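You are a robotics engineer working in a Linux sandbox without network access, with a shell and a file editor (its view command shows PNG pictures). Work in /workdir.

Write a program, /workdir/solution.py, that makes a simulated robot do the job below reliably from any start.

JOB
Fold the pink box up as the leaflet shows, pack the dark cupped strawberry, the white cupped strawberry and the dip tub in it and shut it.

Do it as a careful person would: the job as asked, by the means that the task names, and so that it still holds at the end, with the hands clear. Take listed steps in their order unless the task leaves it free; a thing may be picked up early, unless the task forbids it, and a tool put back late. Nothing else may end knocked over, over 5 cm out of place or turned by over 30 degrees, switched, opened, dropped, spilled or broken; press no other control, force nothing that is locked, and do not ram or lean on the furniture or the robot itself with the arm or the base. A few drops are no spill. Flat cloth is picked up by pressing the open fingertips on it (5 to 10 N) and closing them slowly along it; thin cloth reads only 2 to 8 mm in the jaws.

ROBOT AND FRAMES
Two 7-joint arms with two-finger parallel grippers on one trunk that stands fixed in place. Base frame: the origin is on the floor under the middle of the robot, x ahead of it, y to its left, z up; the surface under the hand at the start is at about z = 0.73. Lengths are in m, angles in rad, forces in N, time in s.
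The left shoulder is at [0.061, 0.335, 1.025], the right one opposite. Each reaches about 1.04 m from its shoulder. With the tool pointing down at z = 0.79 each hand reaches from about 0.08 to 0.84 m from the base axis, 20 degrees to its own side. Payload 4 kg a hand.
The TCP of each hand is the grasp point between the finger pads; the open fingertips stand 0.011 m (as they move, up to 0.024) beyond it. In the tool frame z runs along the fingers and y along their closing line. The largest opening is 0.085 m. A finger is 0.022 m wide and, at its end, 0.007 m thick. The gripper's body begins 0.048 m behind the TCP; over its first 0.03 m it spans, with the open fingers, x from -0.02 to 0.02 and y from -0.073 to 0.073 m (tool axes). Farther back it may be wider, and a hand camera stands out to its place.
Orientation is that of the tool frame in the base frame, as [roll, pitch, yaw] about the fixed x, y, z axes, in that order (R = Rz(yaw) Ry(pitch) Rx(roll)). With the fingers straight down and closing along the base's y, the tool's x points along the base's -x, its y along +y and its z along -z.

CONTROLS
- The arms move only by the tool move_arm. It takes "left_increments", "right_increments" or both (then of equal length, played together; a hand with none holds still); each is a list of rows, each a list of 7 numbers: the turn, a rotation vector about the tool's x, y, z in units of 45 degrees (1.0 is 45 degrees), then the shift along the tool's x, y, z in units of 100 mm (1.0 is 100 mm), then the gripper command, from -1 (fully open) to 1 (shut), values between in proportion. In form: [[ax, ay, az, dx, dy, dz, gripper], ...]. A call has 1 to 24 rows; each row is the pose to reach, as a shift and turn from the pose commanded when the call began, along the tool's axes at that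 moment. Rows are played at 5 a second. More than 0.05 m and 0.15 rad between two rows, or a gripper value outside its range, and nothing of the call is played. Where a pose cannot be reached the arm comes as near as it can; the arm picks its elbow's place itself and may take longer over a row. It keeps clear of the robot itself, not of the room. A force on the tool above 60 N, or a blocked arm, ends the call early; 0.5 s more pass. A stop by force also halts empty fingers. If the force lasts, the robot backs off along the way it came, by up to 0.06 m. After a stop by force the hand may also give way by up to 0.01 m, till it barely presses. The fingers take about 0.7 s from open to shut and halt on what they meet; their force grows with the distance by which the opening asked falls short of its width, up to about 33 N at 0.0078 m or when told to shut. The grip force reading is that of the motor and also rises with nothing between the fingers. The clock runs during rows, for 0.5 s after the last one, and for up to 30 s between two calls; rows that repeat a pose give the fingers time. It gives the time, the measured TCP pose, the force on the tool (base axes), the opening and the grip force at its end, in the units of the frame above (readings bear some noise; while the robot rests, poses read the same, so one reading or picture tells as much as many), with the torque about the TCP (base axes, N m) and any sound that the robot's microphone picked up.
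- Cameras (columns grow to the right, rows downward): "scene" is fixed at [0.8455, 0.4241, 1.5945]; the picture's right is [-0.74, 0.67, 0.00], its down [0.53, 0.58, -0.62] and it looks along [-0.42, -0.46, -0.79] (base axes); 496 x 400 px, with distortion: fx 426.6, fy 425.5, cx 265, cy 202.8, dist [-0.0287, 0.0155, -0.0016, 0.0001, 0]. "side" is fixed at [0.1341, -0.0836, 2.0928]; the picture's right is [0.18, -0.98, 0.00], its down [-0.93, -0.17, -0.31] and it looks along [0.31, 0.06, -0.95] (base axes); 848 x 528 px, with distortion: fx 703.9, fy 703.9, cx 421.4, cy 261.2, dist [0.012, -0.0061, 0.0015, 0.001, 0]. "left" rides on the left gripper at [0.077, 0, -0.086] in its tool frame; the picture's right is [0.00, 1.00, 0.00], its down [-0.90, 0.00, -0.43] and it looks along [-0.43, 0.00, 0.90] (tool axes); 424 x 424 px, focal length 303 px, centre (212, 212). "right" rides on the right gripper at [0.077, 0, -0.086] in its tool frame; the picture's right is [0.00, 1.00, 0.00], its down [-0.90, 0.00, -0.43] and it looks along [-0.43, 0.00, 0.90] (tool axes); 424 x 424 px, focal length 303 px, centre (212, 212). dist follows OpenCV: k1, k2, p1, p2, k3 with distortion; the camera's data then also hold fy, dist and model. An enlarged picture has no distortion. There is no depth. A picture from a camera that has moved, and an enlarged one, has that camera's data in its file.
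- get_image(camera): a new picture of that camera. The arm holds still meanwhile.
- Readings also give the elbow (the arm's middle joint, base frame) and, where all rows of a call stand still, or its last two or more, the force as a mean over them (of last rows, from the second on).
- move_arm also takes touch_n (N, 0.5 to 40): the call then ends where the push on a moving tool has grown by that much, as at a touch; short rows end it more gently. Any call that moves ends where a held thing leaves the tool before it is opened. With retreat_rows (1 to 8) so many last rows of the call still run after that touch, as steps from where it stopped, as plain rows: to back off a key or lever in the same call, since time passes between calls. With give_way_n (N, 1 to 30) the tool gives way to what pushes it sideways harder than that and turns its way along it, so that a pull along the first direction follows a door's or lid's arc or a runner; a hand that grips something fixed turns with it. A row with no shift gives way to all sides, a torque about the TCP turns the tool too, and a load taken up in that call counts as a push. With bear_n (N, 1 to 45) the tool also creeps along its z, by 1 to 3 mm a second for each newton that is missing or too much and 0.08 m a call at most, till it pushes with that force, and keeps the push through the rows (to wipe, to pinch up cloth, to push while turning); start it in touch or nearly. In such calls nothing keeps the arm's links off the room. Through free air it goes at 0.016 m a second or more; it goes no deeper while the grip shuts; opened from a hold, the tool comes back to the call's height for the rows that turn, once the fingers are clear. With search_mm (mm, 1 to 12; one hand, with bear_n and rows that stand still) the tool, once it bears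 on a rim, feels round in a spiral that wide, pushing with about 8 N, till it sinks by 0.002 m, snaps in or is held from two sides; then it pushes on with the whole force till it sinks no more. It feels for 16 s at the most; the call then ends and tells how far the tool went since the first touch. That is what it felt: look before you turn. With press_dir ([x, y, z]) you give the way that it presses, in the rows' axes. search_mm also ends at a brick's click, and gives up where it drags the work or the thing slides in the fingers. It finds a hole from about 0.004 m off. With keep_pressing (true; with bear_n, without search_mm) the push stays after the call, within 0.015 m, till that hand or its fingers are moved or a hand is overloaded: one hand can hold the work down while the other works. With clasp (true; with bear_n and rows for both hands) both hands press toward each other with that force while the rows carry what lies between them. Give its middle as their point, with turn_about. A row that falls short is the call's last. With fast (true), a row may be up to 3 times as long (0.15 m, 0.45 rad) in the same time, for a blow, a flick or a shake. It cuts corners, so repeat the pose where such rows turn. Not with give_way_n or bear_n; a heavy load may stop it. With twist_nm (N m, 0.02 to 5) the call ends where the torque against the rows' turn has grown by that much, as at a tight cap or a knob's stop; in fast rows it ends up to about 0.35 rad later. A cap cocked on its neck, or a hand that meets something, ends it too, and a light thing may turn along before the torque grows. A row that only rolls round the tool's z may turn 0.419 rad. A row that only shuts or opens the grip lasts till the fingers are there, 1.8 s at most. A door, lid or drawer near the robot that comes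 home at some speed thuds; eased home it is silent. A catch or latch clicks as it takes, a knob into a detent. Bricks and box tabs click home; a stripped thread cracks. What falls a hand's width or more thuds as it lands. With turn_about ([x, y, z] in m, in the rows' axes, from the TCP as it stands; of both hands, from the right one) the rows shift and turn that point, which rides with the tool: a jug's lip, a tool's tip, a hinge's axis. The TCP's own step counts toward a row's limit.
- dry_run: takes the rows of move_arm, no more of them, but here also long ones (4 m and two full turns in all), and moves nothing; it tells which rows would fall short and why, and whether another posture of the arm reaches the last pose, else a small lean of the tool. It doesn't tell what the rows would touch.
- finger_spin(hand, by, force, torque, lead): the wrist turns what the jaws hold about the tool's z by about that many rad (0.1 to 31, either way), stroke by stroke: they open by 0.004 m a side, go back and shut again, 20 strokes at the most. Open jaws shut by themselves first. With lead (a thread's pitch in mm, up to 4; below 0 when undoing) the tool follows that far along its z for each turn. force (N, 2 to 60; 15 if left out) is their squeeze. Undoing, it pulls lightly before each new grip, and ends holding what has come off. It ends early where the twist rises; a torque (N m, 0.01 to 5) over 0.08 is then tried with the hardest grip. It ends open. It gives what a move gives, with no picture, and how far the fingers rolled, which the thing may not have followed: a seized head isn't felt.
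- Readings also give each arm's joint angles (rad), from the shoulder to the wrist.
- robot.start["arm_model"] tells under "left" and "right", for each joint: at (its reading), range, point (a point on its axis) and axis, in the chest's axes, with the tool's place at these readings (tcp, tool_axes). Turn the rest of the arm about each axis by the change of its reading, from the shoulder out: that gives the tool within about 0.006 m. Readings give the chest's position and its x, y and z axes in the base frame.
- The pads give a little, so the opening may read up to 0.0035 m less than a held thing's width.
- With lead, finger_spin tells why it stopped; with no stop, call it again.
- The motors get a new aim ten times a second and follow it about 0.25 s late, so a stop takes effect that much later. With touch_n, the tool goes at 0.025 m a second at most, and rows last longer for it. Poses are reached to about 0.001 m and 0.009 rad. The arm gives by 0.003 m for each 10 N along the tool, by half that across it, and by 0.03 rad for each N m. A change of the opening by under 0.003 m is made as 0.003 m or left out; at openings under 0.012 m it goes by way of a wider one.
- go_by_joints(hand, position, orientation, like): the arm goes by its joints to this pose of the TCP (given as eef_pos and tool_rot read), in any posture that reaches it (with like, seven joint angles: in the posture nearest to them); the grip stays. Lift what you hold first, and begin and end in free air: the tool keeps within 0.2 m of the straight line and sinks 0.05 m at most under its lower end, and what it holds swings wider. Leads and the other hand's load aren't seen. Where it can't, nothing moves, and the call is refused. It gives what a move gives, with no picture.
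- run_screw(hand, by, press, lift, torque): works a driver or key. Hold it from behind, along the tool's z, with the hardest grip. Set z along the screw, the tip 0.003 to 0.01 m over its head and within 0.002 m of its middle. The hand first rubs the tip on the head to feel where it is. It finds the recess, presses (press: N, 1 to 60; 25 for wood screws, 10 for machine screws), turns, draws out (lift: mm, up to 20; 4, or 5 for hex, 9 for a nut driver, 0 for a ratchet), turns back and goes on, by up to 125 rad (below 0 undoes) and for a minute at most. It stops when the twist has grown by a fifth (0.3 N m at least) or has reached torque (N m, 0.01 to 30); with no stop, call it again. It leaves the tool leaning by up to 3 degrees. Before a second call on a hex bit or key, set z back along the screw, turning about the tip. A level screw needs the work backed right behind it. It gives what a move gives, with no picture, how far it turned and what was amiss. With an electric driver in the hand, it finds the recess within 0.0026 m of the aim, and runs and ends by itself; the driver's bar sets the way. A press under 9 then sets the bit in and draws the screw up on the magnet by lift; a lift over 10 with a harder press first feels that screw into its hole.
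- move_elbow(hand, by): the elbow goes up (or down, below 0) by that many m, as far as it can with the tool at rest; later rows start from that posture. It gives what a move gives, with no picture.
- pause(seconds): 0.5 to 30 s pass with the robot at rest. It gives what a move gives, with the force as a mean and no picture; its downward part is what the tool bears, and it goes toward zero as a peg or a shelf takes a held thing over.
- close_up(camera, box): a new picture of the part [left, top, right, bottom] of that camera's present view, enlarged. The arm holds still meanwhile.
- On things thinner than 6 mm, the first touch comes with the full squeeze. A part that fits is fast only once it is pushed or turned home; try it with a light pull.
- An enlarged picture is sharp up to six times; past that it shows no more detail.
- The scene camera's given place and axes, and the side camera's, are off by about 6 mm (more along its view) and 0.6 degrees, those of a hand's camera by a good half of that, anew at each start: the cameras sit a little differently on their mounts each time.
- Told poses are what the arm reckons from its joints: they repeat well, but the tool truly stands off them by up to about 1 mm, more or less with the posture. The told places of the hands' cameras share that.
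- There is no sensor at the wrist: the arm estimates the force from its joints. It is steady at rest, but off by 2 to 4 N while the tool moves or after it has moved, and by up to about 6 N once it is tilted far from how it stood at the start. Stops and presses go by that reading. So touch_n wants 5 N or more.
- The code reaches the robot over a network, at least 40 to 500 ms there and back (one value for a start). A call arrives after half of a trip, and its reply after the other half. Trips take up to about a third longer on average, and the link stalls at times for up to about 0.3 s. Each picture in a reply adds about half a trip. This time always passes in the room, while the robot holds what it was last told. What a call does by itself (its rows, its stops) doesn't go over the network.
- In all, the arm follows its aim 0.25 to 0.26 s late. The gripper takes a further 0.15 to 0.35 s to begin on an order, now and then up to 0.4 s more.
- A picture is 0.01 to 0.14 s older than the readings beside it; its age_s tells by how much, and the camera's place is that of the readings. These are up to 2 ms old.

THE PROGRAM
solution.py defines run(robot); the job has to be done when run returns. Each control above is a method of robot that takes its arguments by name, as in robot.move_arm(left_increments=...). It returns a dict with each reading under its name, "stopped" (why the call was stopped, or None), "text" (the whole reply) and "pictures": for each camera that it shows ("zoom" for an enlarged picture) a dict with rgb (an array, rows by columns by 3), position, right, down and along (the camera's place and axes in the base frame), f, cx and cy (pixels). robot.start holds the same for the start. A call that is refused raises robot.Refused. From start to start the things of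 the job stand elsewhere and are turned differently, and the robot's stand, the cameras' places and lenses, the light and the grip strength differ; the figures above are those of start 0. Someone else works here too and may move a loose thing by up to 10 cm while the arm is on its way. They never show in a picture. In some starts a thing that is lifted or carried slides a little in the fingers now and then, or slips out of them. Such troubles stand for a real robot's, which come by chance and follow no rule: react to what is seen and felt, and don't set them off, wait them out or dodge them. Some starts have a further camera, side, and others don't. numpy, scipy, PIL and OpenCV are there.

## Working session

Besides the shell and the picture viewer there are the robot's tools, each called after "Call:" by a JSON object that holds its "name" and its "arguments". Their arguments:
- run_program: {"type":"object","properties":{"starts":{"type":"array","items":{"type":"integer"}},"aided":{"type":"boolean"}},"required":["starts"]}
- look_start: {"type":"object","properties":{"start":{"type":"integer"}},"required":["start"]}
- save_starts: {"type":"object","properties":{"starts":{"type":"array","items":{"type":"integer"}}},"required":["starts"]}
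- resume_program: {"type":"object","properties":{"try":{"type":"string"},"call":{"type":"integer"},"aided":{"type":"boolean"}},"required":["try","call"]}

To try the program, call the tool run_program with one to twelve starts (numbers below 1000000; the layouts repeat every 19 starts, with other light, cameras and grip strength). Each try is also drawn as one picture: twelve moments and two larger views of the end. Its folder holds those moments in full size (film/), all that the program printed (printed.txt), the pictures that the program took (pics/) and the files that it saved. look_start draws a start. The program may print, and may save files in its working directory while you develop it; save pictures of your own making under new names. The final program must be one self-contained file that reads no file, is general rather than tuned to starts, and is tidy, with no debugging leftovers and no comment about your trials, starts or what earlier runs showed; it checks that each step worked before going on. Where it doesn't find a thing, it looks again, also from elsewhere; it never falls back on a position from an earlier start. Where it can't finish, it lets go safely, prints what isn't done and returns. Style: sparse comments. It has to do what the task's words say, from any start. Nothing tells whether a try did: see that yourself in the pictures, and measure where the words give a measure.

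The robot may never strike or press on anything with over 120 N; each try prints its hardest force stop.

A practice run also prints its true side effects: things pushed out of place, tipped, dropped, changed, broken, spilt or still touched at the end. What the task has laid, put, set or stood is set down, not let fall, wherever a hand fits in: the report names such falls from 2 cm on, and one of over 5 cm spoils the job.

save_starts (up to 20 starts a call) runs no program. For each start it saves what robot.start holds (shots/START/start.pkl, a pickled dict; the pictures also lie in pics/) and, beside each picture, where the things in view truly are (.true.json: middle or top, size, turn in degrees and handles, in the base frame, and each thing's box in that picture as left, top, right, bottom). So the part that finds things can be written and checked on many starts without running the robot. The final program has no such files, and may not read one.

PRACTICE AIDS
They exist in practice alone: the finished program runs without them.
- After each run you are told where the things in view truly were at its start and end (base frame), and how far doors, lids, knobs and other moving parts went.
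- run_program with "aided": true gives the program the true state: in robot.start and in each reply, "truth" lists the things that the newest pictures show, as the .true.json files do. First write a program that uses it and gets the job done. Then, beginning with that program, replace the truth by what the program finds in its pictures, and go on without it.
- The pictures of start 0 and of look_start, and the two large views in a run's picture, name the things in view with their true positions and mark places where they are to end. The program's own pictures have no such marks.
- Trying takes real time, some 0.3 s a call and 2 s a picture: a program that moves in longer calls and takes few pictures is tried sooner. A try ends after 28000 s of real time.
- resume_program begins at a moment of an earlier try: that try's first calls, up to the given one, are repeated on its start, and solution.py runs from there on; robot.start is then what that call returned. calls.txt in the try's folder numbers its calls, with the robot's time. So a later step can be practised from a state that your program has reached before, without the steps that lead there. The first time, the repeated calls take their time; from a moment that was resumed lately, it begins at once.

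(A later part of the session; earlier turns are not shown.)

```bash
cd /workdir
cp dev/core.py dev/see.py dev/item.py dev/plan.py dev/fold.py dev/job.py dev/dbg.py dev/v2/
for d in runs/075*; do echo -n "${d#runs/075_start} "; grep -E "back=|Halt|out of reach|left the tool" $d/log.txt | sed -E 's/ err +(\[[^]]*\])?//; s/  +/ /g; s/\/nan//g; s/MOVED \[[^]]*\]/M /; s/^[0-9]+ v[0-9]+ look //; s/back=/b/; s/lid=/l/' | cut -c1-60| tr '\n' '|'; echo; done; grep -h " set " runs/07[45]*/log.txt | awk '{print}' | sed -E 's/  +/ /g; s/\[ /[/g' | awk '{printf "%s %.1f; ", $4, $5} END{print ""}'
```

```text
9508 0.70 b41 l8|0.70 b41 l5 rw=46|0.77 b41 l5 lw=48|0.82 b45 l15 flap=66|0.80 b45 l16 flap=77| >> 731.6 stopped in row 6 (left hand): the held thing left |0.92 M b91 l59 lw=87 rw=86|0.99 b90 l90 lw=90 rw=90|
9509 0.76 b41 l8|0.84 b42 l4 rw=47|0.80 b41 l6 lw=50|0.76 b46 l14 flap=81| >> 644.9 stopped in row 5 (left hand): the held thing left |0.89 M b91 l58 lw=48 rw=49|0.99 b91 l89 lw=90 rw=90|
9510 0.73 b41 l8|0.75 b40 l5 rw=46|0.82 b41 l5 lw=47|0.75 b45 l16 flap=79|0.91 M b92 l56 lw=85 rw=87|0.99 b90 l90 lw=90 rw=90|
9511 0.73 b38 l9|0.74 b37 l8 rw=48|0.76 b37 l7 lw=47|0.75 b45 l15 flap=79|0.93 M b91 l58 lw=50 rw=50|0.99 b89 l90 lw=90 rw=90|
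9512 0.68 b39 l9|0.72 b39 l6 rw=48|0.74 b39 l6 lw=48|0.81 b45 l16 flap=77| >> 668.7 stopped in row 6 (left hand): the held thing left |0.92 M b92 l58 lw=50 rw=50|0.94 b89 l91 lw=90 rw=90|
9513 0.78 b41 l8|0.80 b41 l5 rw=45|0.85 b41 l5 lw=48|0.75 b46 l15 flap=83|0.88 M b87 l62 lw=87 rw=50|0.97 b90 l90 lw=90 rw=90|
9514 0.71 b40 l8|0.72 b40 l6 rw=47|0.72 b40 l6 lw=47|0.78 b45 l16 flap=78| >> 678.1 stopped in row 16 (left hand): the held thing left| >> 683.6 stopped in row 6 (right hand): the held thing left|0.90 M b91 l60 lw=50 rw=88|0.97 b90 l90 lw=90 rw=90|
9515 0.70 b41 l8|0.70 b41 l6 rw=46|0.72 b40 l6 lw=48|0.77 b45 l16 flap=64|0.81 b45 l17 flap=80| >> 676.1 stopped in row 4 (left hand): the held thing left |0.85 M b92 l58 lw=88 rw=87|0.98 b90 l89 lw=90 rw=90|
9516 0.69 b41 l9|0.68 b41 l6 rw=47|0.85 b41 l5 lw=47|0.80 b45 l16 flap=78| >> 626.0 stopped in row 3 (left hand): the held thing left |0.79 M b92 l56 lw=45 rw=86|0.99 b89 l90 lw=90 rw=90|
9517 0.80 b40 l9|0.79 b40 l7 rw=47|0.84 b40 l7 lw=47|0.76 b46 l15 flap=81| >> 720.1 stopped in row 4 (right hand): the held thing left| >> 724.3 stopped in row 5 (left hand): the held thing left |0.93 b92 l58 lw=50 rw=49|0.94 b91 l90 lw=90 rw=90|
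9518 0.71 b41 l8|0.80 b40 l6 rw=47|0.82 b41 l6 lw=48|0.81 b46 l14 flap=81| >> 602.2 stopped in row 12 (left hand): the held thing left|0.90 M b92 l57 lw=47 rw=49|0.99 b90 l90 lw=90 rw=90|
9521 0.75 b40 l7|0.81 b39 l5 rw=47|0.71 b38 l7 lw=48|0.71 b45 l15 flap=81| >> 599.0 stopped in row 15 (right hand): the held thing lef| >> 603.3 stopped in row 5 (left hand): the held thing left |0.89 b92 l58 lw=50 rw=50|0.99 b90 l90 lw=90 rw=90|
9. 0.0; 9.3] 40.5; 13.2] 48.1; 9.6] 41.6; 9.3] 41.2; 13. 0.0; 10.5] 40.8; 9. 0.0; 13.1] 47.6; 9. 0.0; 9.2] 41.1; 13.3] 47.3; 9.3] 41.1; 9.8] 40.5; 12.9] 48.0; 9.6] 41.2; 9. 0.0; 13. 0.0; 10.6] 40.8; 9. 0.0; 13. 0.0; 9. 0.0; 9.3] 41.1; 13.7] 47.9; 9.2] 41.6; 9.5] 40.9; 13.6] 47.3; 9.1] 41.5; 9.4] 41.5; 13.6] 48.0; 9.8] 40.5; 9.2] 40.5; 13. 0.0; 9.5] 41.2; 9.6] 41.2; 13.6] 47.1; 9.4] 41.2; 9.6] 41.6; 14.1] 48.1; 9.8] 40.4; 8.9] 40.4; 14.2] 48.0; 9.5] 40.4; 9.9] 40.4; 13.3] 47.6; 9.2] 41.3; 9.6] 41.3; 13.1] 47.6; 10.1] 40.4; 9.9] 40.4; 12.6] 47.2; 9.4] 40.3; 9.5] 40.8; 12.9] 47.3; 9.3] 40.4; 9.6] 40.4; 12.6] 48.0; 10.2] 41.2; 9.1] 41.2; 12.9] 47.7; 
```

View /workdir/runs/075_start9512/film.png

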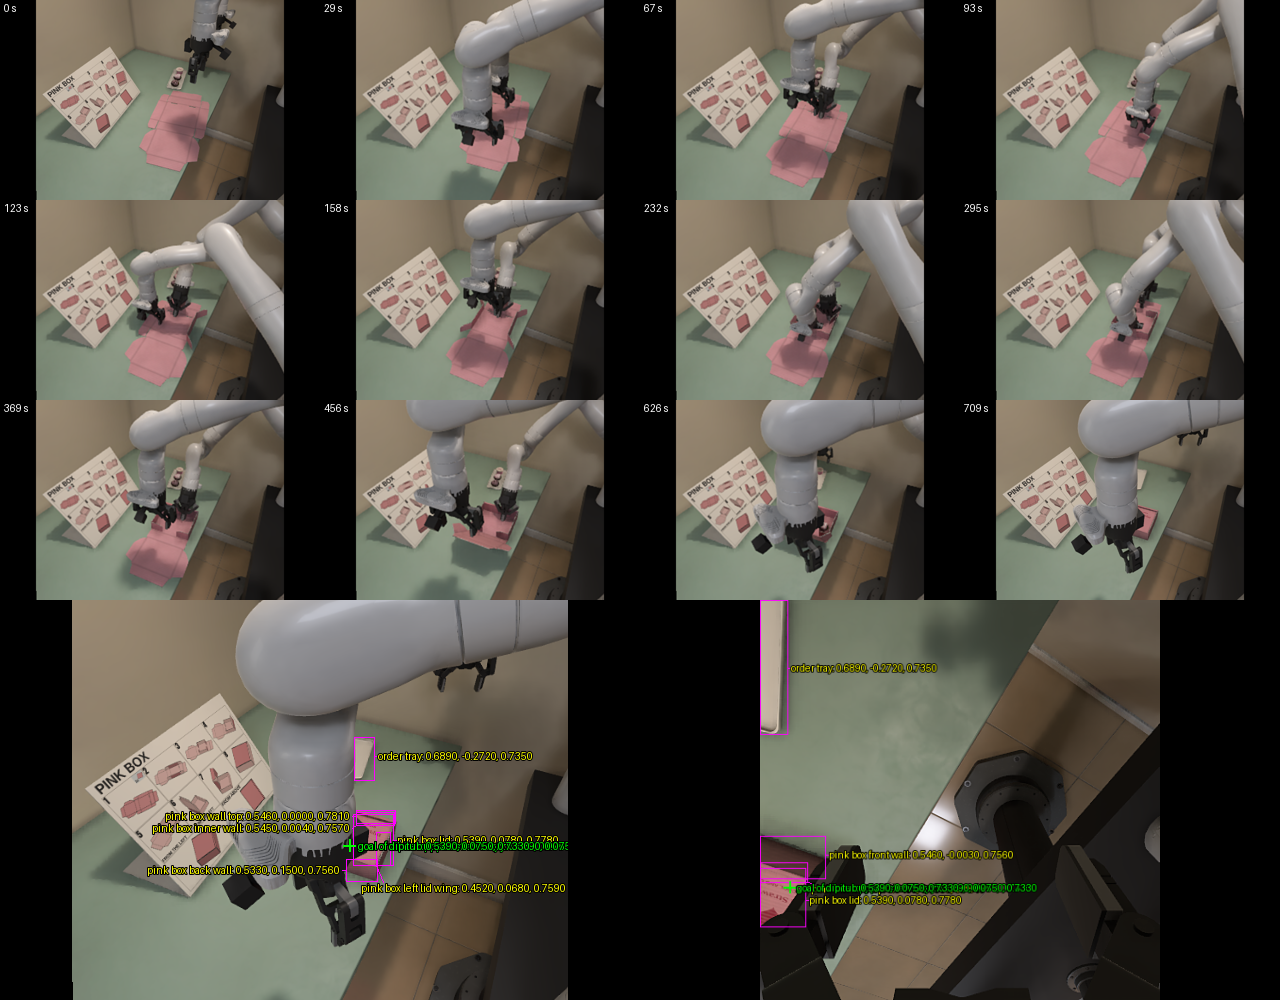

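```bash
cd /workdir && cat dev/b.sh && wc -l dev/*.py solution.py
```

```text
cd /workdir; cat dev/core.py dev/see.py dev/item.py dev/plan.py dev/fold.py dev/job.py dev/dbg.py $1 > solution.py; python3 -m py_compile solution.py; date +%T
   193 dev/core.py
    66 dev/dbg.py
     2 dev/ed.py
   345 dev/fold.py
    72 dev/item.py
    16 dev/items_data.py
   285 dev/job.py
    87 dev/lib0.py
    13 dev/mont.py
    19 dev/off.py
    39 dev/plan.py
   166 dev/see.py
     9 dev/sv.py
    15 dev/vis.py
   105 dev/x.py
    14 dev/x2.py
    66 dev/x_full_aided.py
    91 dev/x_order.py
    23 dev/xlib.py
  1166 solution.py
  2792 total
```

```bash
cd /workdir && cat dev/core.py
```

```text
import re
from contextlib import suppress

import cv2
import numpy as np
from scipy.optimize import least_squares
from scipy.spatial.transform import Rotation

TABLE = 0.730
HANDS = ('left', 'right')
SHOULDER = {'left': np.array([0.061, 0.335, 1.025]), 'right': np.array([0.061, -0.335, 1.025])}
DOWN = np.diag([-1.0, 1.0, -1.0])


class Halt(Exception):
    """A move did not go as meant; the step can be tried again."""


class Stuck(Exception):
    """The job cannot go on."""


def vec(*a):
    return np.array(a, float)


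def turn(x=0.0, y=0.0, z=0.0):
    return Rotation.from_rotvec([x, y, z], degrees=True).as_matrix()


def sind(a):
    return np.sin(np.radians(a))


def cosd(a):
    return np.cos(np.radians(a))


def reach(w):
    """How far the fingertips stand beyond the TCP at opening w (mm)."""
    return np.sqrt(57.15 ** 2 - (w / 2 - 5.3) ** 2) - 32.9


def bearing(d):
    return np.degrees(np.arctan2(d[1], d[0]))


def heading(R, near):
    """Where the hand's camera stands about the upright, as the angle that lies nearest to near."""
    return (bearing((R[0, 0] - R[1, 1], R[1, 0] + R[0, 1])) - near + 180) % 360 - 180 + near


class Frame:
    """A place on the table; local coordinates are in mm, angles in degrees."""

    def __init__(self, x, y, yaw):
        self.x, self.y, self.yaw = x, y, yaw
        self.o, self.R = vec(x, y, TABLE), turn(z=yaw)

    def world(self, p):
        return self.o + np.asarray(p, float) @ self.R.T / 1000

    def local(self, p):
        return (np.asarray(p, float) - self.o) @ self.R * 1000

    def pose(self, tip, head, lean=(0, 0), w=0.0, off=(0, 0)):
        """Tool pose with its camera toward head and its body leaning along lean. The point
        that lies off from the middle of the fingertips (local axes, upright) comes to tip."""
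        tilt = self.R @ turn(-lean[1], lean[0])
        p = self.world(tip) - tilt @ vec(off[0], off[1], -reach(w)) / 1000
        return p, tilt @ turn(z=head - 180) @ DOWN, w


def apart(a, b):
    return np.linalg.norm(a.o - b.o) * 1000


def in_reach(h, pose):
    """The pose, leaned about its fingertips to or from the shoulder as far as the arm's reach asks."""
    p, R, w = pose
    tip = p + R[:, 2] * reach(w) / 1000
    for _ in range(25):
        arm = p - R[:, 2] * 0.31 - SHOULDER[h]
        if 0.275 < np.linalg.norm(arm) < 0.705:
            break
        R = turn(*vec(arm[1], -arm[0], 0) / np.hypot(*arm[:2]) * np.sign(np.linalg.norm(arm) - 0.5)) @ R
        p = tip - R[:, 2] * reach(w) / 1000
    return p, R, w


class Arms:
    def __init__(self, robot):
        self.robot, self.last, self.pressing = robot, robot.start, {}
        self.aim = {h: (*self.pose(h), self.opening(h)) for h in HANDS}

    def pose(self, h):
        return (np.array(self.last[h + '_eef_pos']),
                Rotation.from_euler('xyz', self.last[h + '_tool_rot']).as_matrix())

    def opening(self, h):
        return self.last[h + '_opening'] * 1000

    def force(self, h):
        return np.array(self.last[h + '_contact_force'])

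    def rows(self, h, way, step, spin):
        p, R, w = self.aim[h]
        out = []
        for p1, R1, w1 in way:
            rv = Rotation.from_matrix(R.T @ R1).as_rotvec()
            n = int(np.ceil(max(np.linalg.norm(p1 - p) * 1000 / step, np.linalg.norm(rv) / spin, 1) - 1e-6))
            out += [(p + (p1 - p) * t, R @ Rotation.from_rotvec(rv * t).as_matrix(), w + (w1 - w) * t)
                    for t in np.arange(1, n + 1) / n]
            p, R, w = p1, R1, w1
        return out

    def increments(self, h, way):
        p0, R0, _ = self.aim[h]
        return [np.r_[Rotation.from_matrix(R0.T @ R).as_rotvec(degrees=True) / 45, R0.T @ (p - p0) * 10,
                      np.clip(1 - 2 * w / 85, -1, 1)].tolist() for p, R, w in way]

    def move(self, step=30, spin=0.145, carrying=False, **args):
        """Takes each named hand through its list of poses. True if touch_n ended the move."""
        ways = {h: self.rows(h, args.pop(h), step, spin) for h in HANDS if h in args}
        done, n = 0, max(map(len, ways.values()))
        while done < n:
            part = {h: (way + way[-1:] * n)[done:min(done + 24, n)] for h, way in ways.items()}
            self.last = self.robot.move_arm(**{h + '_increments': self.increments(h, way) for h, way in part.items()}, **args)
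            self.note()
            why = self.last['stopped'] or ''.join(re.findall(r'out of reach.*', self.last['text'])[:1])
            if not why:
                self.aim.update({h: way[-1] for h, way in part.items()})
                done += 24
                continue
            row = int((re.findall(r'row (\d+)', why) or [1])[0])
            wanted = {**self.aim, **{h: way[min(row, len(way)) - 1] for h, way in part.items()}}
            touched = 'as much as was asked' in why
            # A stop makes the measured poses the commanded ones, which takes the press off a holding hand.
            eased = [h for h in self.pressing if h not in ways and self.force(h)[2] < 20]
            for h in HANDS:
                p, R = self.pose(h)
                if touched and h in ways:
                    line = wanted[h][0] - self.aim[h][0]
                    p, R = self.aim[h][0] + line * (line @ (p - self.aim[h][0])) / (line @ line + 1e-12), wanted[h][1]
                if h in ways or h in eased or h not in self.pressing:
                    self.aim[h] = p, R, wanted[h][2]
            if eased:
                self.move(step=10, **{h: [wanted[h]] * 2 for h in eased})
            if touched:
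                return True
            miss = max(np.linalg.norm(self.aim[h][0] - wanted[h][0]) for h in ways)
            if not ('left the tool' in why and not carrying or 'out of reach' in why and miss < 0.004):
                raise Halt(why)
            rest = {h: way[done + row:] for h, way in ways.items() if way[done + row:]}
            return bool(rest) and self.move(step, spin, carrying, **rest, **args)
        return False

    def wait(self, seconds):
        self.last = self.robot.pause(seconds=seconds)

    def note(self):
        pass

    def tip(self, h, frame):
        p, R = self.pose(h)
        return frame.local(p + R[:, 2] * reach(self.opening(h)) / 1000)

    def wrist(self, pose):
        return pose[0] - pose[1][:, 2] * 0.31

    def route(self, h, goal, height):
        """Poses that lead up to a height, across (turning the way the wrist allows) and down to goal."""
        p0, R0, w0 = self.aim[h]
        p1, R1, w1 = goal
        roll = np.degrees(self.last[h + '_joint angles'][6]) * (1 if h == 'right' else -1)
        h0 = heading(R0, bearing(self.wrist(self.aim[h]) - self.last[h + '_elbow']) + roll)
        h1 = heading(R1, bearing(self.wrist(goal) - SHOULDER[h]))
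        tilt0, tilt1 = (Rotation.from_matrix(R @ DOWN.T @ turn(z=180 - a)).as_rotvec() for R, a in ((R0, h0), (R1, h1)))
        a, b = (vec(p[0], p[1], max(p[2], TABLE + height / 1000)) for p in (p0, p1))
        n = int(max(abs(h1 - h0) / 8, np.linalg.norm(b - a) / 0.045, np.linalg.norm(tilt1 - tilt0) / 0.1)) + 1
        way = [(a, R0, w0)] if a[2] > p0[2] + 0.002 else []
        for t in np.arange(1, n + 1) / n:
            R = Rotation.from_rotvec(tilt0 + (tilt1 - tilt0) * t).as_matrix() @ turn(z=h0 + (h1 - h0) * t - 180) @ DOWN
            way.append((a + (b - a) * t, R, w1))
        return [in_reach(h, pose) for pose in way + [goal, goal]]

    def go(self, height=110, carrying=False, **goals):
        self.move(step=48, carrying=carrying, **{h: self.route(h, goal, height) for h, goal in goals.items()})

    def lower(self, h, pose, **args):
        """Goes to a pose where nothing should be in the way, feeling for it."""
        if self.move(touch_n=14, **{h: [pose]}, **args):
            raise Halt('something is in the way')
```

```bash
cd /workdir && cat dev/see.py dev/item.py dev/plan.py
```

```text
def band(v0, v1, half0, half1=None):
    half1 = half1 or half0
    return [(-half0, v0), (half0, v0), (half1, v1), (-half1, v1)]


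# The blank as it lies flat: name -> (parent, a point on the crease, direction away from it, outline).
PANELS = {
    'base': (None, (0, 0), (0, 1), band(-76.5, 76.5, 91.5)),
    'front': ('base', (0, -76.5), (0, -1), band(-76.5, -125.7, 93)),
    'rim': ('front', (0, -125.7), (0, -1), band(-125.7, -132.4, 89.5)),
    'inner': ('rim', (0, -132.4), (0, -1), band(-132.4, -180.5, 89, 86)),
    'back': ('base', (0, 76.5), (0, 1), band(76.5, 125.8, 91.5)),
    'lid': ('back', (0, 125.8), (0, 1), band(125.8, 269, 87)),
    'flap': ('lid', (0, 269), (0, 1), band(269, 309, 81.5, 70.5)),
}
SIDES = {-1: 'left', 1: 'right'}
for su, name in SIDES.items():
    PANELS[name + ' side'] = ('base', (su * 91.5, 0), (su, 0), (band(-73.2, 73.2, 24.65) + vec(116.15, 0)) * (su, 1))
    for sv, end, ear in ((-1, 133.2, ' front ear'), (1, 129.7, ' back ear')):
        outline = vec((94.5, 73.2), (139.3, 73.2), (139.3, end - 19), (129.3, end), (94.5, end))
        PANELS[name + ear] = (name + ' side', (0, sv * 73.2), (0, sv), outline * (su, sv))
    outline = vec((87, 131), (95, 133), (102, 137), (110, 145), (118, 156), (128.5, 176), (128.5, 246), (87, 261))
    PANELS[name + ' wing'] = ('lid', (su * 87, 0), (su, 0), outline * (su, 1))


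def faces(angles, eye):
    """Outlines (box frame) of the panels' faces that an eye sees, with the creases at these angles."""
    placed, outlines = {None: (np.eye(3), vec(0, 0, 1.5))}, []
    for name, (parent, crease, out, outline) in PANELS.items():
        R, t = placed[parent]
        if angles.get(name):
            fold = turn(out[1] * angles[name], -out[0] * angles[name])
            R, t = R @ fold, t + R @ (np.eye(3) - fold)[:, :2] @ crease
        placed[name] = R, t
        points = np.asarray(outline) @ R[:, :2].T + t
        outlines.append(points + 1.5 * R[:, 2] * np.sign((eye - points[0]) @ R[:, 2]))
    return outlines


class View:
    """A picture, with the error of its camera's mount (mm, degrees; camera axes)."""

    def __init__(self, picture, mount=None):
        self.picture, self.mount = picture, np.zeros(6) if mount is None else mount
        self.eye = np.array(picture['position'])
        self.axes = np.array([picture[k] for k in ('right', 'down', 'along')])
        rgb = np.asarray(picture['rgb'], np.float32)
        self.red, self.light = rgb[..., 0] - rgb[..., 1], np.log(rgb.mean(2) + 8)
        r, g, b = np.moveaxis(np.log(cv2.GaussianBlur(rgb, (0, 0), 1.3) + 8), 2, 0)
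        self.green, self.redness = np.log(rgb[..., 1] + 16), np.log((rgb[..., 0] + 16) / (rgb[..., 1] + 16))
        magenta, lit = (r + b) / 2 - g, g > np.log(45)
        magenta -= np.percentile(cv2.blur(magenta, (7, 7))[lit], 2)
        # 1 on the pink card, -1 on the table, 0 on what may hide either.
        self.card = np.float32((magenta > 0.2) & (r > np.log(55))) - ((magenta < 0.06) & lit)

    def project(self, points):
        c = self.picture
        q = (points - self.eye) @ self.axes.T @ turn(*self.mount[3:]).T + self.mount[:3] / 1000
        x, y = np.moveaxis(q[..., :2] / np.maximum(q[..., 2:], 0.02), -1, 0)
        if c.get('dist') is not None:
            r2 = np.minimum(x * x + y * y, 1)
            x, y = vec(x, y) * (1 + r2 * (c['dist'][0] + r2 * c['dist'][1]))
        return np.stack([c['f'] * x + c['cx'], c.get('fy', c['f']) * y + c['cy']], -1) - 0.5

    def read(self, image, pixels, outside=0.0):
        grid = np.float32(pixels).reshape(len(pixels), -1, 2)
        return cv2.remap(image, grid, None, cv2.INTER_LINEAR, borderValue=outside).reshape(pixels.shape[:-1])

    def cover(self, box, angles):
        mask = np.zeros(self.card.shape, np.uint8)
        for outline in faces(angles, box.local(self.eye)):
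            cv2.fillConvexPoly(mask, np.int32(self.project(box.world(outline)) * 16), 1, shift=4)
        return np.float32(cv2.morphologyEx(mask, cv2.MORPH_CLOSE, np.ones((5, 5))))

    def mismatch(self, box, angles):
        """How many pixels show table where the model is, or card where it is not, away from its edge."""
        cover = cv2.blur(self.cover(box, angles), (5, 5))
        return np.sum((cover > 0.99) & (self.card < 0)) + np.sum((cover < 0.01) & (self.card > 0))

    def edges(self, box, angles, span):
        """Pairs points on the model's silhouette with the card's edge within span pixels."""
        outlines = faces(angles, box.local(self.eye))
        corners = np.concatenate(outlines)
        first = np.cumsum([0] + [len(o) for o in outlines])
        ends = np.concatenate([np.roll(np.arange(a, b), -1) for a, b in zip(first, first[1:])])
        mix = []
        for i, j in enumerate(ends):
            n = int(np.linalg.norm(corners[j] - corners[i]) / 7)
            mix += [np.bincount((i, j), (1 - t, t), len(corners)) for t in (np.arange(n) + 0.5) / max(n, 1)]
        mix = np.array(mix)
        at = self.project(box.world(mix @ corners))
        start = np.argmax((mix > 0) & (mix[:, ends] > 0), 1)
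        along = self.project(box.world(corners[ends[start]])) - self.project(box.world(corners[start]))
        along /= np.linalg.norm(along, axis=1, keepdims=True) + 1e-9
        cover = self.cover(box, angles)
        normal = along[:, ::-1] * (1, -1)
        side = self.read(cover, at - 2.5 * normal, np.nan) - self.read(cover, at + 2.5 * normal, np.nan)
        keep = np.abs(side) > 0.9
        mix, at, along, normal = mix[keep], at[keep], along[keep], normal[keep] * np.sign(side[keep, None])
        if not keep.any():
            return mix, at, normal, 0
        steps = np.arange(-span - 1, span + 1.1, 0.5)
        line = at[:, None] + steps[:, None] * normal[:, None]
        red = np.mean([self.read(self.red, line + k * along[:, None], np.nan) for k in range(-2, 3)], 0)
        drop = np.nan_to_num(red[:, :-4] - red[:, 4:])
        peak = np.argmax(drop, 1)
        weight = np.maximum(drop - drop.max(1, keepdims=True) / 2, 0) * (abs(np.arange(drop.shape[1]) - peak[:, None]) <= 3)
        found = at + normal * (weight @ steps[2:-2] / (weight.sum(1) + 1e-9))[:, None]
        good = (drop.max(1) > 8) & (self.read(self.card, found - 3 * normal) > 0.5) & (self.read(self.card, found + 3 * normal) < 0.5)
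        return mix[good], found[good], normal[good], len(at)


def fit(views, box, angles, free=(), mounts=(), spans=(12, 6, 3)):
    """Fits the box's place, the free creases and the listed mounts to the card's edges.
    Gives place, angles and the share of the silhouette that was found where it belongs."""
    def unpack(x):
        for i, mount in enumerate(mounts):
            mount[:] = x[3 + len(free) + 6 * i:][:6]
        return (Frame(box.x + x[0] / 1000, box.y + x[1] / 1000, box.yaw + x[2]),
                {**angles, **{name: angles.get(name, 0) + a for name, a in zip(free, x[3:])}})

    def misses(x):
        frame, now = unpack(x)
        gaps = [((view.project(frame.world(mix @ np.concatenate(faces(now, frame.local(view.eye))))) - found) * normal).sum(1)
                for view, (mix, found, normal, _) in zip(views, pairs)]
        return np.concatenate(gaps)

    def cost(x):
        gaps = misses(x) * 4 / span
        return np.r_[np.sign(gaps) * np.sqrt(np.log1p(gaps ** 2)) * span / 4, x / spread]

    spread = np.r_[30, 30, 10, [5] * len(free), [4, 4, 4, 0.4, 0.4, 0.4] * len(mounts)]
    x = np.concatenate([np.zeros(3 + len(free)), *mounts])
    for span in spans:
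        pairs = [view.edges(*unpack(x), span) for view in views]
        x = least_squares(cost, x, x_scale=spread, max_nfev=12).x
    hits = np.split(np.abs(misses(x)) < 1.5, np.cumsum([len(p[0]) for p in pairs]))
    return (*unpack(x), min(hit.sum() / max(p[3], 40) for hit, p in zip(hits, pairs)))


def search(views, around, angles, far, yaws):
    """The place within far mm and these turns where the model covers most card and least table."""
    points, chance = [], np.random.default_rng(0)
    for o in faces(angles, vec(0, 0, 1000)):
        for b, c in zip(o[1:], o[2:]):
            count = round(np.linalg.norm(np.cross(b - o[0], c - o[0])) / 400)
            points += list(chance.dirichlet((1, 1, 1), count) @ (o[0], b, c))
    for shifts, turns in ((np.arange(-far, far + 1, 14.0), yaws), (np.arange(-12, 13, 3.0), np.arange(-6, 7, 2))):
        grid = np.stack(np.meshgrid(shifts, shifts, [0]), -1).reshape(-1, 1, 3) / 1000
        frames = [Frame(around.x, around.y, around.yaw + a) for a in turns]
        score = np.array([sum(v.read(v.card, v.project(f.world(points) + grid)).sum(1) for v in views) for f in frames])
        i, j = np.unravel_index(np.argmax(score), score.shape)
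        around = Frame(*(around.o + grid[j, 0])[:2], frames[i].yaw)
    return around


def measure(view, box, angles, names):
    """As fit, but first tries each named crease at all its angles, with a leaning to the one expected."""
    for name in names:
        def merit(a):
            return -view.mismatch(box, {**angles, name: a}) - 1.5 * abs(a - angles[name])

        angles = {**angles, name: max(np.arange(-70 if 'ear' in name else 0, 111, 5.0), key=merit)}
    return fit([view], box, angles, list(names))


def blur(image, sigma):
    return cv2.GaussianBlur(image, (0, 0), sigma)


def shifted(image, x, y):
    return cv2.warpAffine(image, np.float32([[1, 0, -x], [0, 1, -y]]), image.shape[::-1], borderValue=np.nan)


def top_view(view, image, around, z, far):
    """The picture laid on the plane at height z, one pixel a millimetre."""
    steps = np.arange(-far, far + 1.0)
    return view.read(image, view.project(around.world(np.stack(np.meshgrid(steps, steps, [z]), -1)[:, :, 0])), np.nan)


def peak(score, around):
    row, column = np.unravel_index(np.argmax(np.nan_to_num(score)), score.shape)
    far = len(score) // 2
    return Frame(*around.world((column - far, row - far, 0))[:2], around.yaw), score[row, column], (row, column)


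def find_tubs(view, around, far):
    """Finds the tub's pale lid by its edge and the red ring that is printed on it."""
    def rings(image, radii):
        top = blur(top_view(view, image, around, 35, far + 28), 0.8)
        return np.array([[shifted(top, r * cosd(a), r * sind(a)) for a in range(0, 360, 15)] for r in radii])

    def stands_out(step, inside, outside, grain):
        return np.clip(step / (abs(inside - outside) + abs(inside - np.roll(inside, 1, 0)) + grain), -1, 1).mean(0)

    inside, on, outside, beyond = rings(view.green, (15.5, 18.5, 21.5, 27))
    score = 0.35 * stands_out((inside + outside) / 2 - on, inside, outside, 0.01) + 0.3 * stands_out(outside - beyond, inside, outside, 0.05)
    inside, on, outside = rings(view.redness, (15.5, 18.5, 21.5))
    tub, best, _ = peak(blur(score + 0.35 * stands_out(on - np.maximum(inside, outside), inside, outside, 0.008), 0.6), around)
    return [tub] if best > 0.34 else []


def ovals(view, around, far, yaws):
    """How much of a cup's oval about each place is darker within than without, or of another tint."""
    light, red, card = (top_view(view, image, around, 18, far + 32) for image in (view.green, view.redness, view.card))
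    light, body, ground, sign = blur(light, 0.8), blur(red, 2.5), blur(red, 1.2), np.where(blur(card, 1.5) > 0.5, -1.0, 1.0)

    def step(yaw, a):
        def at(image, r):
            return shifted(image, *(turn(z=yaw) @ ((26 + r) * cosd(a), (21 + r) * sind(a), 0))[:2])

        return np.clip(np.maximum((at(light, 2) - at(light, -2)) / 0.5, (at(body, -5) - at(ground, 3)) * at(sign, 5) / 0.2), 0, 1)

    return blur(np.max([np.mean([step(yaw, a) for a in range(0, 360, 15)], 0) for yaw in yaws], 0), 1)[32:-32, 32:-32]


def find_berries(view, around, far, least=0.63):
    """The cupped berries in sight, darkest first; each frame's x runs along its berry, across the stripes."""
    score, found = ovals(view, around, far, range(0, 180, 30)), []
    radius, tubs = np.hypot(*np.mgrid[-32:33, -32:33]), find_tubs(view, around, far + 20)
    for _ in range(8):
        berry, best, (row, column) = peak(score, around)
        cv2.circle(score, (int(column), int(row)), 30, 0, -1)
        if not best > least - 0.07:
            break
        light, red = (blur(top_view(view, image, berry, 30, 32), 0.8) for image in (view.green, view.redness))
        slopes = [(dx + 1j * dy)[radius < 14] for dy, dx in (np.gradient(light / 4), np.gradient(red))]
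        grain = sum((s * s / (abs(s * s) + 1e-4)).mean() for s in slopes) / 2
        if not abs(grain) > 0.19 or any(apart(tub, berry) < 32 for tub in tubs):
            continue
        berry = Frame(berry.x, berry.y, berry.yaw + np.angle(grain, deg=True) / 2)
        berry, best, _ = peak(ovals(view, berry, 8, [0]), berry)
        darkness = 5 * red[radius < 14].mean() - np.median(light[radius < 14]) + np.nanmedian(light[radius > 30])
        if best > least:
            found.append((-darkness, len(found), berry))
    return [berry for *_, berry in sorted(found)]


# Where the wrists come nearest to and farthest from their shoulders while they work on the box.
WRISTS = {'left': ((-135, 70, 330), (-114, 330, 400), (25, 590, 240), (25, -60, 520), (50, -50, 200), (200, 25, 410)),
          'right': ((-135, -70, 330), (140, -90, 340), (15, 37, 310))}


def room_map(views, box):
    """How far (mm) each place, in 4 mm cells from (0, -600), lies from the nearest that is not known to be bare table."""
    cells = np.stack(np.meshgrid(np.arange(250), np.arange(300), [0]), -1)[:, :, 0] * 0.004 + (0, -0.6, TABLE)
    bare = np.uint8(np.any([view.read(view.card, view.project(cells)) < -0.9 for view in views], 0))
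    for outline in faces({}, vec(0, 0, 1000)):
        cv2.fillConvexPoly(bare, np.int32((box.world(outline)[:, :2] + (0, 0.6)) * 250 + 0.5), 1)
    bare = cv2.morphologyEx(cv2.medianBlur(bare, 3), cv2.MORPH_CLOSE, np.ones((5, 5)))
    return (cv2.distanceTransform(bare, cv2.DIST_L2, 5) - cv2.distanceTransform(1 - bare, cv2.DIST_L2, 5)) * 4


def best_place(room, box):
    """A place near the box's own with room for the fingers all round and both arms in reach; None if its own will do."""
    rim = np.concatenate([np.linspace(a, b, int(np.linalg.norm(a - b) / 25), endpoint=False)
                          for o in faces({}, vec(0, 0, 1000)) for a, b in zip(o, np.roll(o, 1, 0))])
    weight = np.where(rim[:, 0] < -80, 0.03, 0.5)

    def cost(frame, shifts):
        cells = np.float32((frame.world(rim)[:, :2] + shifts[:, None, :2] + (0, 0.6)) * 250)
        total = np.maximum(32 - cv2.remap(room, cells, None, cv2.INTER_LINEAR), 0) ** 2 @ weight
        for h, points in WRISTS.items():
            far = np.linalg.norm(frame.world(points) + shifts[:, None] - SHOULDER[h], axis=2) * 1000
            total += (4 * np.maximum(298 - far, 0) ** 2 + 0.3 * np.maximum(far - 695, 0) ** 2).sum(1)
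        return total + (shifts ** 2).sum(1) * 1e4 + 0.1 * (frame.yaw - box.yaw) ** 2

    steps = np.arange(-0.14, 0.141, 0.008)
    shifts = np.stack(np.meshgrid(steps, steps, [0]), -1).reshape(-1, 3)
    frames = [Frame(box.x, box.y, yaw) for yaw in range(-15, 26, 5)]
    costs = np.array([cost(frame, shifts) for frame in frames])
    i, j = np.unravel_index(np.argmin(costs), costs.shape)
    print('   place', round(cost(box, np.zeros((1, 3)))[0]), round(costs[i, j]), shifts[j, :2] * 1000, frames[i].yaw)
    if cost(box, np.zeros((1, 3)))[0] > costs[i, j] + 400:
        return Frame(*(box.o + shifts[j])[:2], frames[i].yaw)
```

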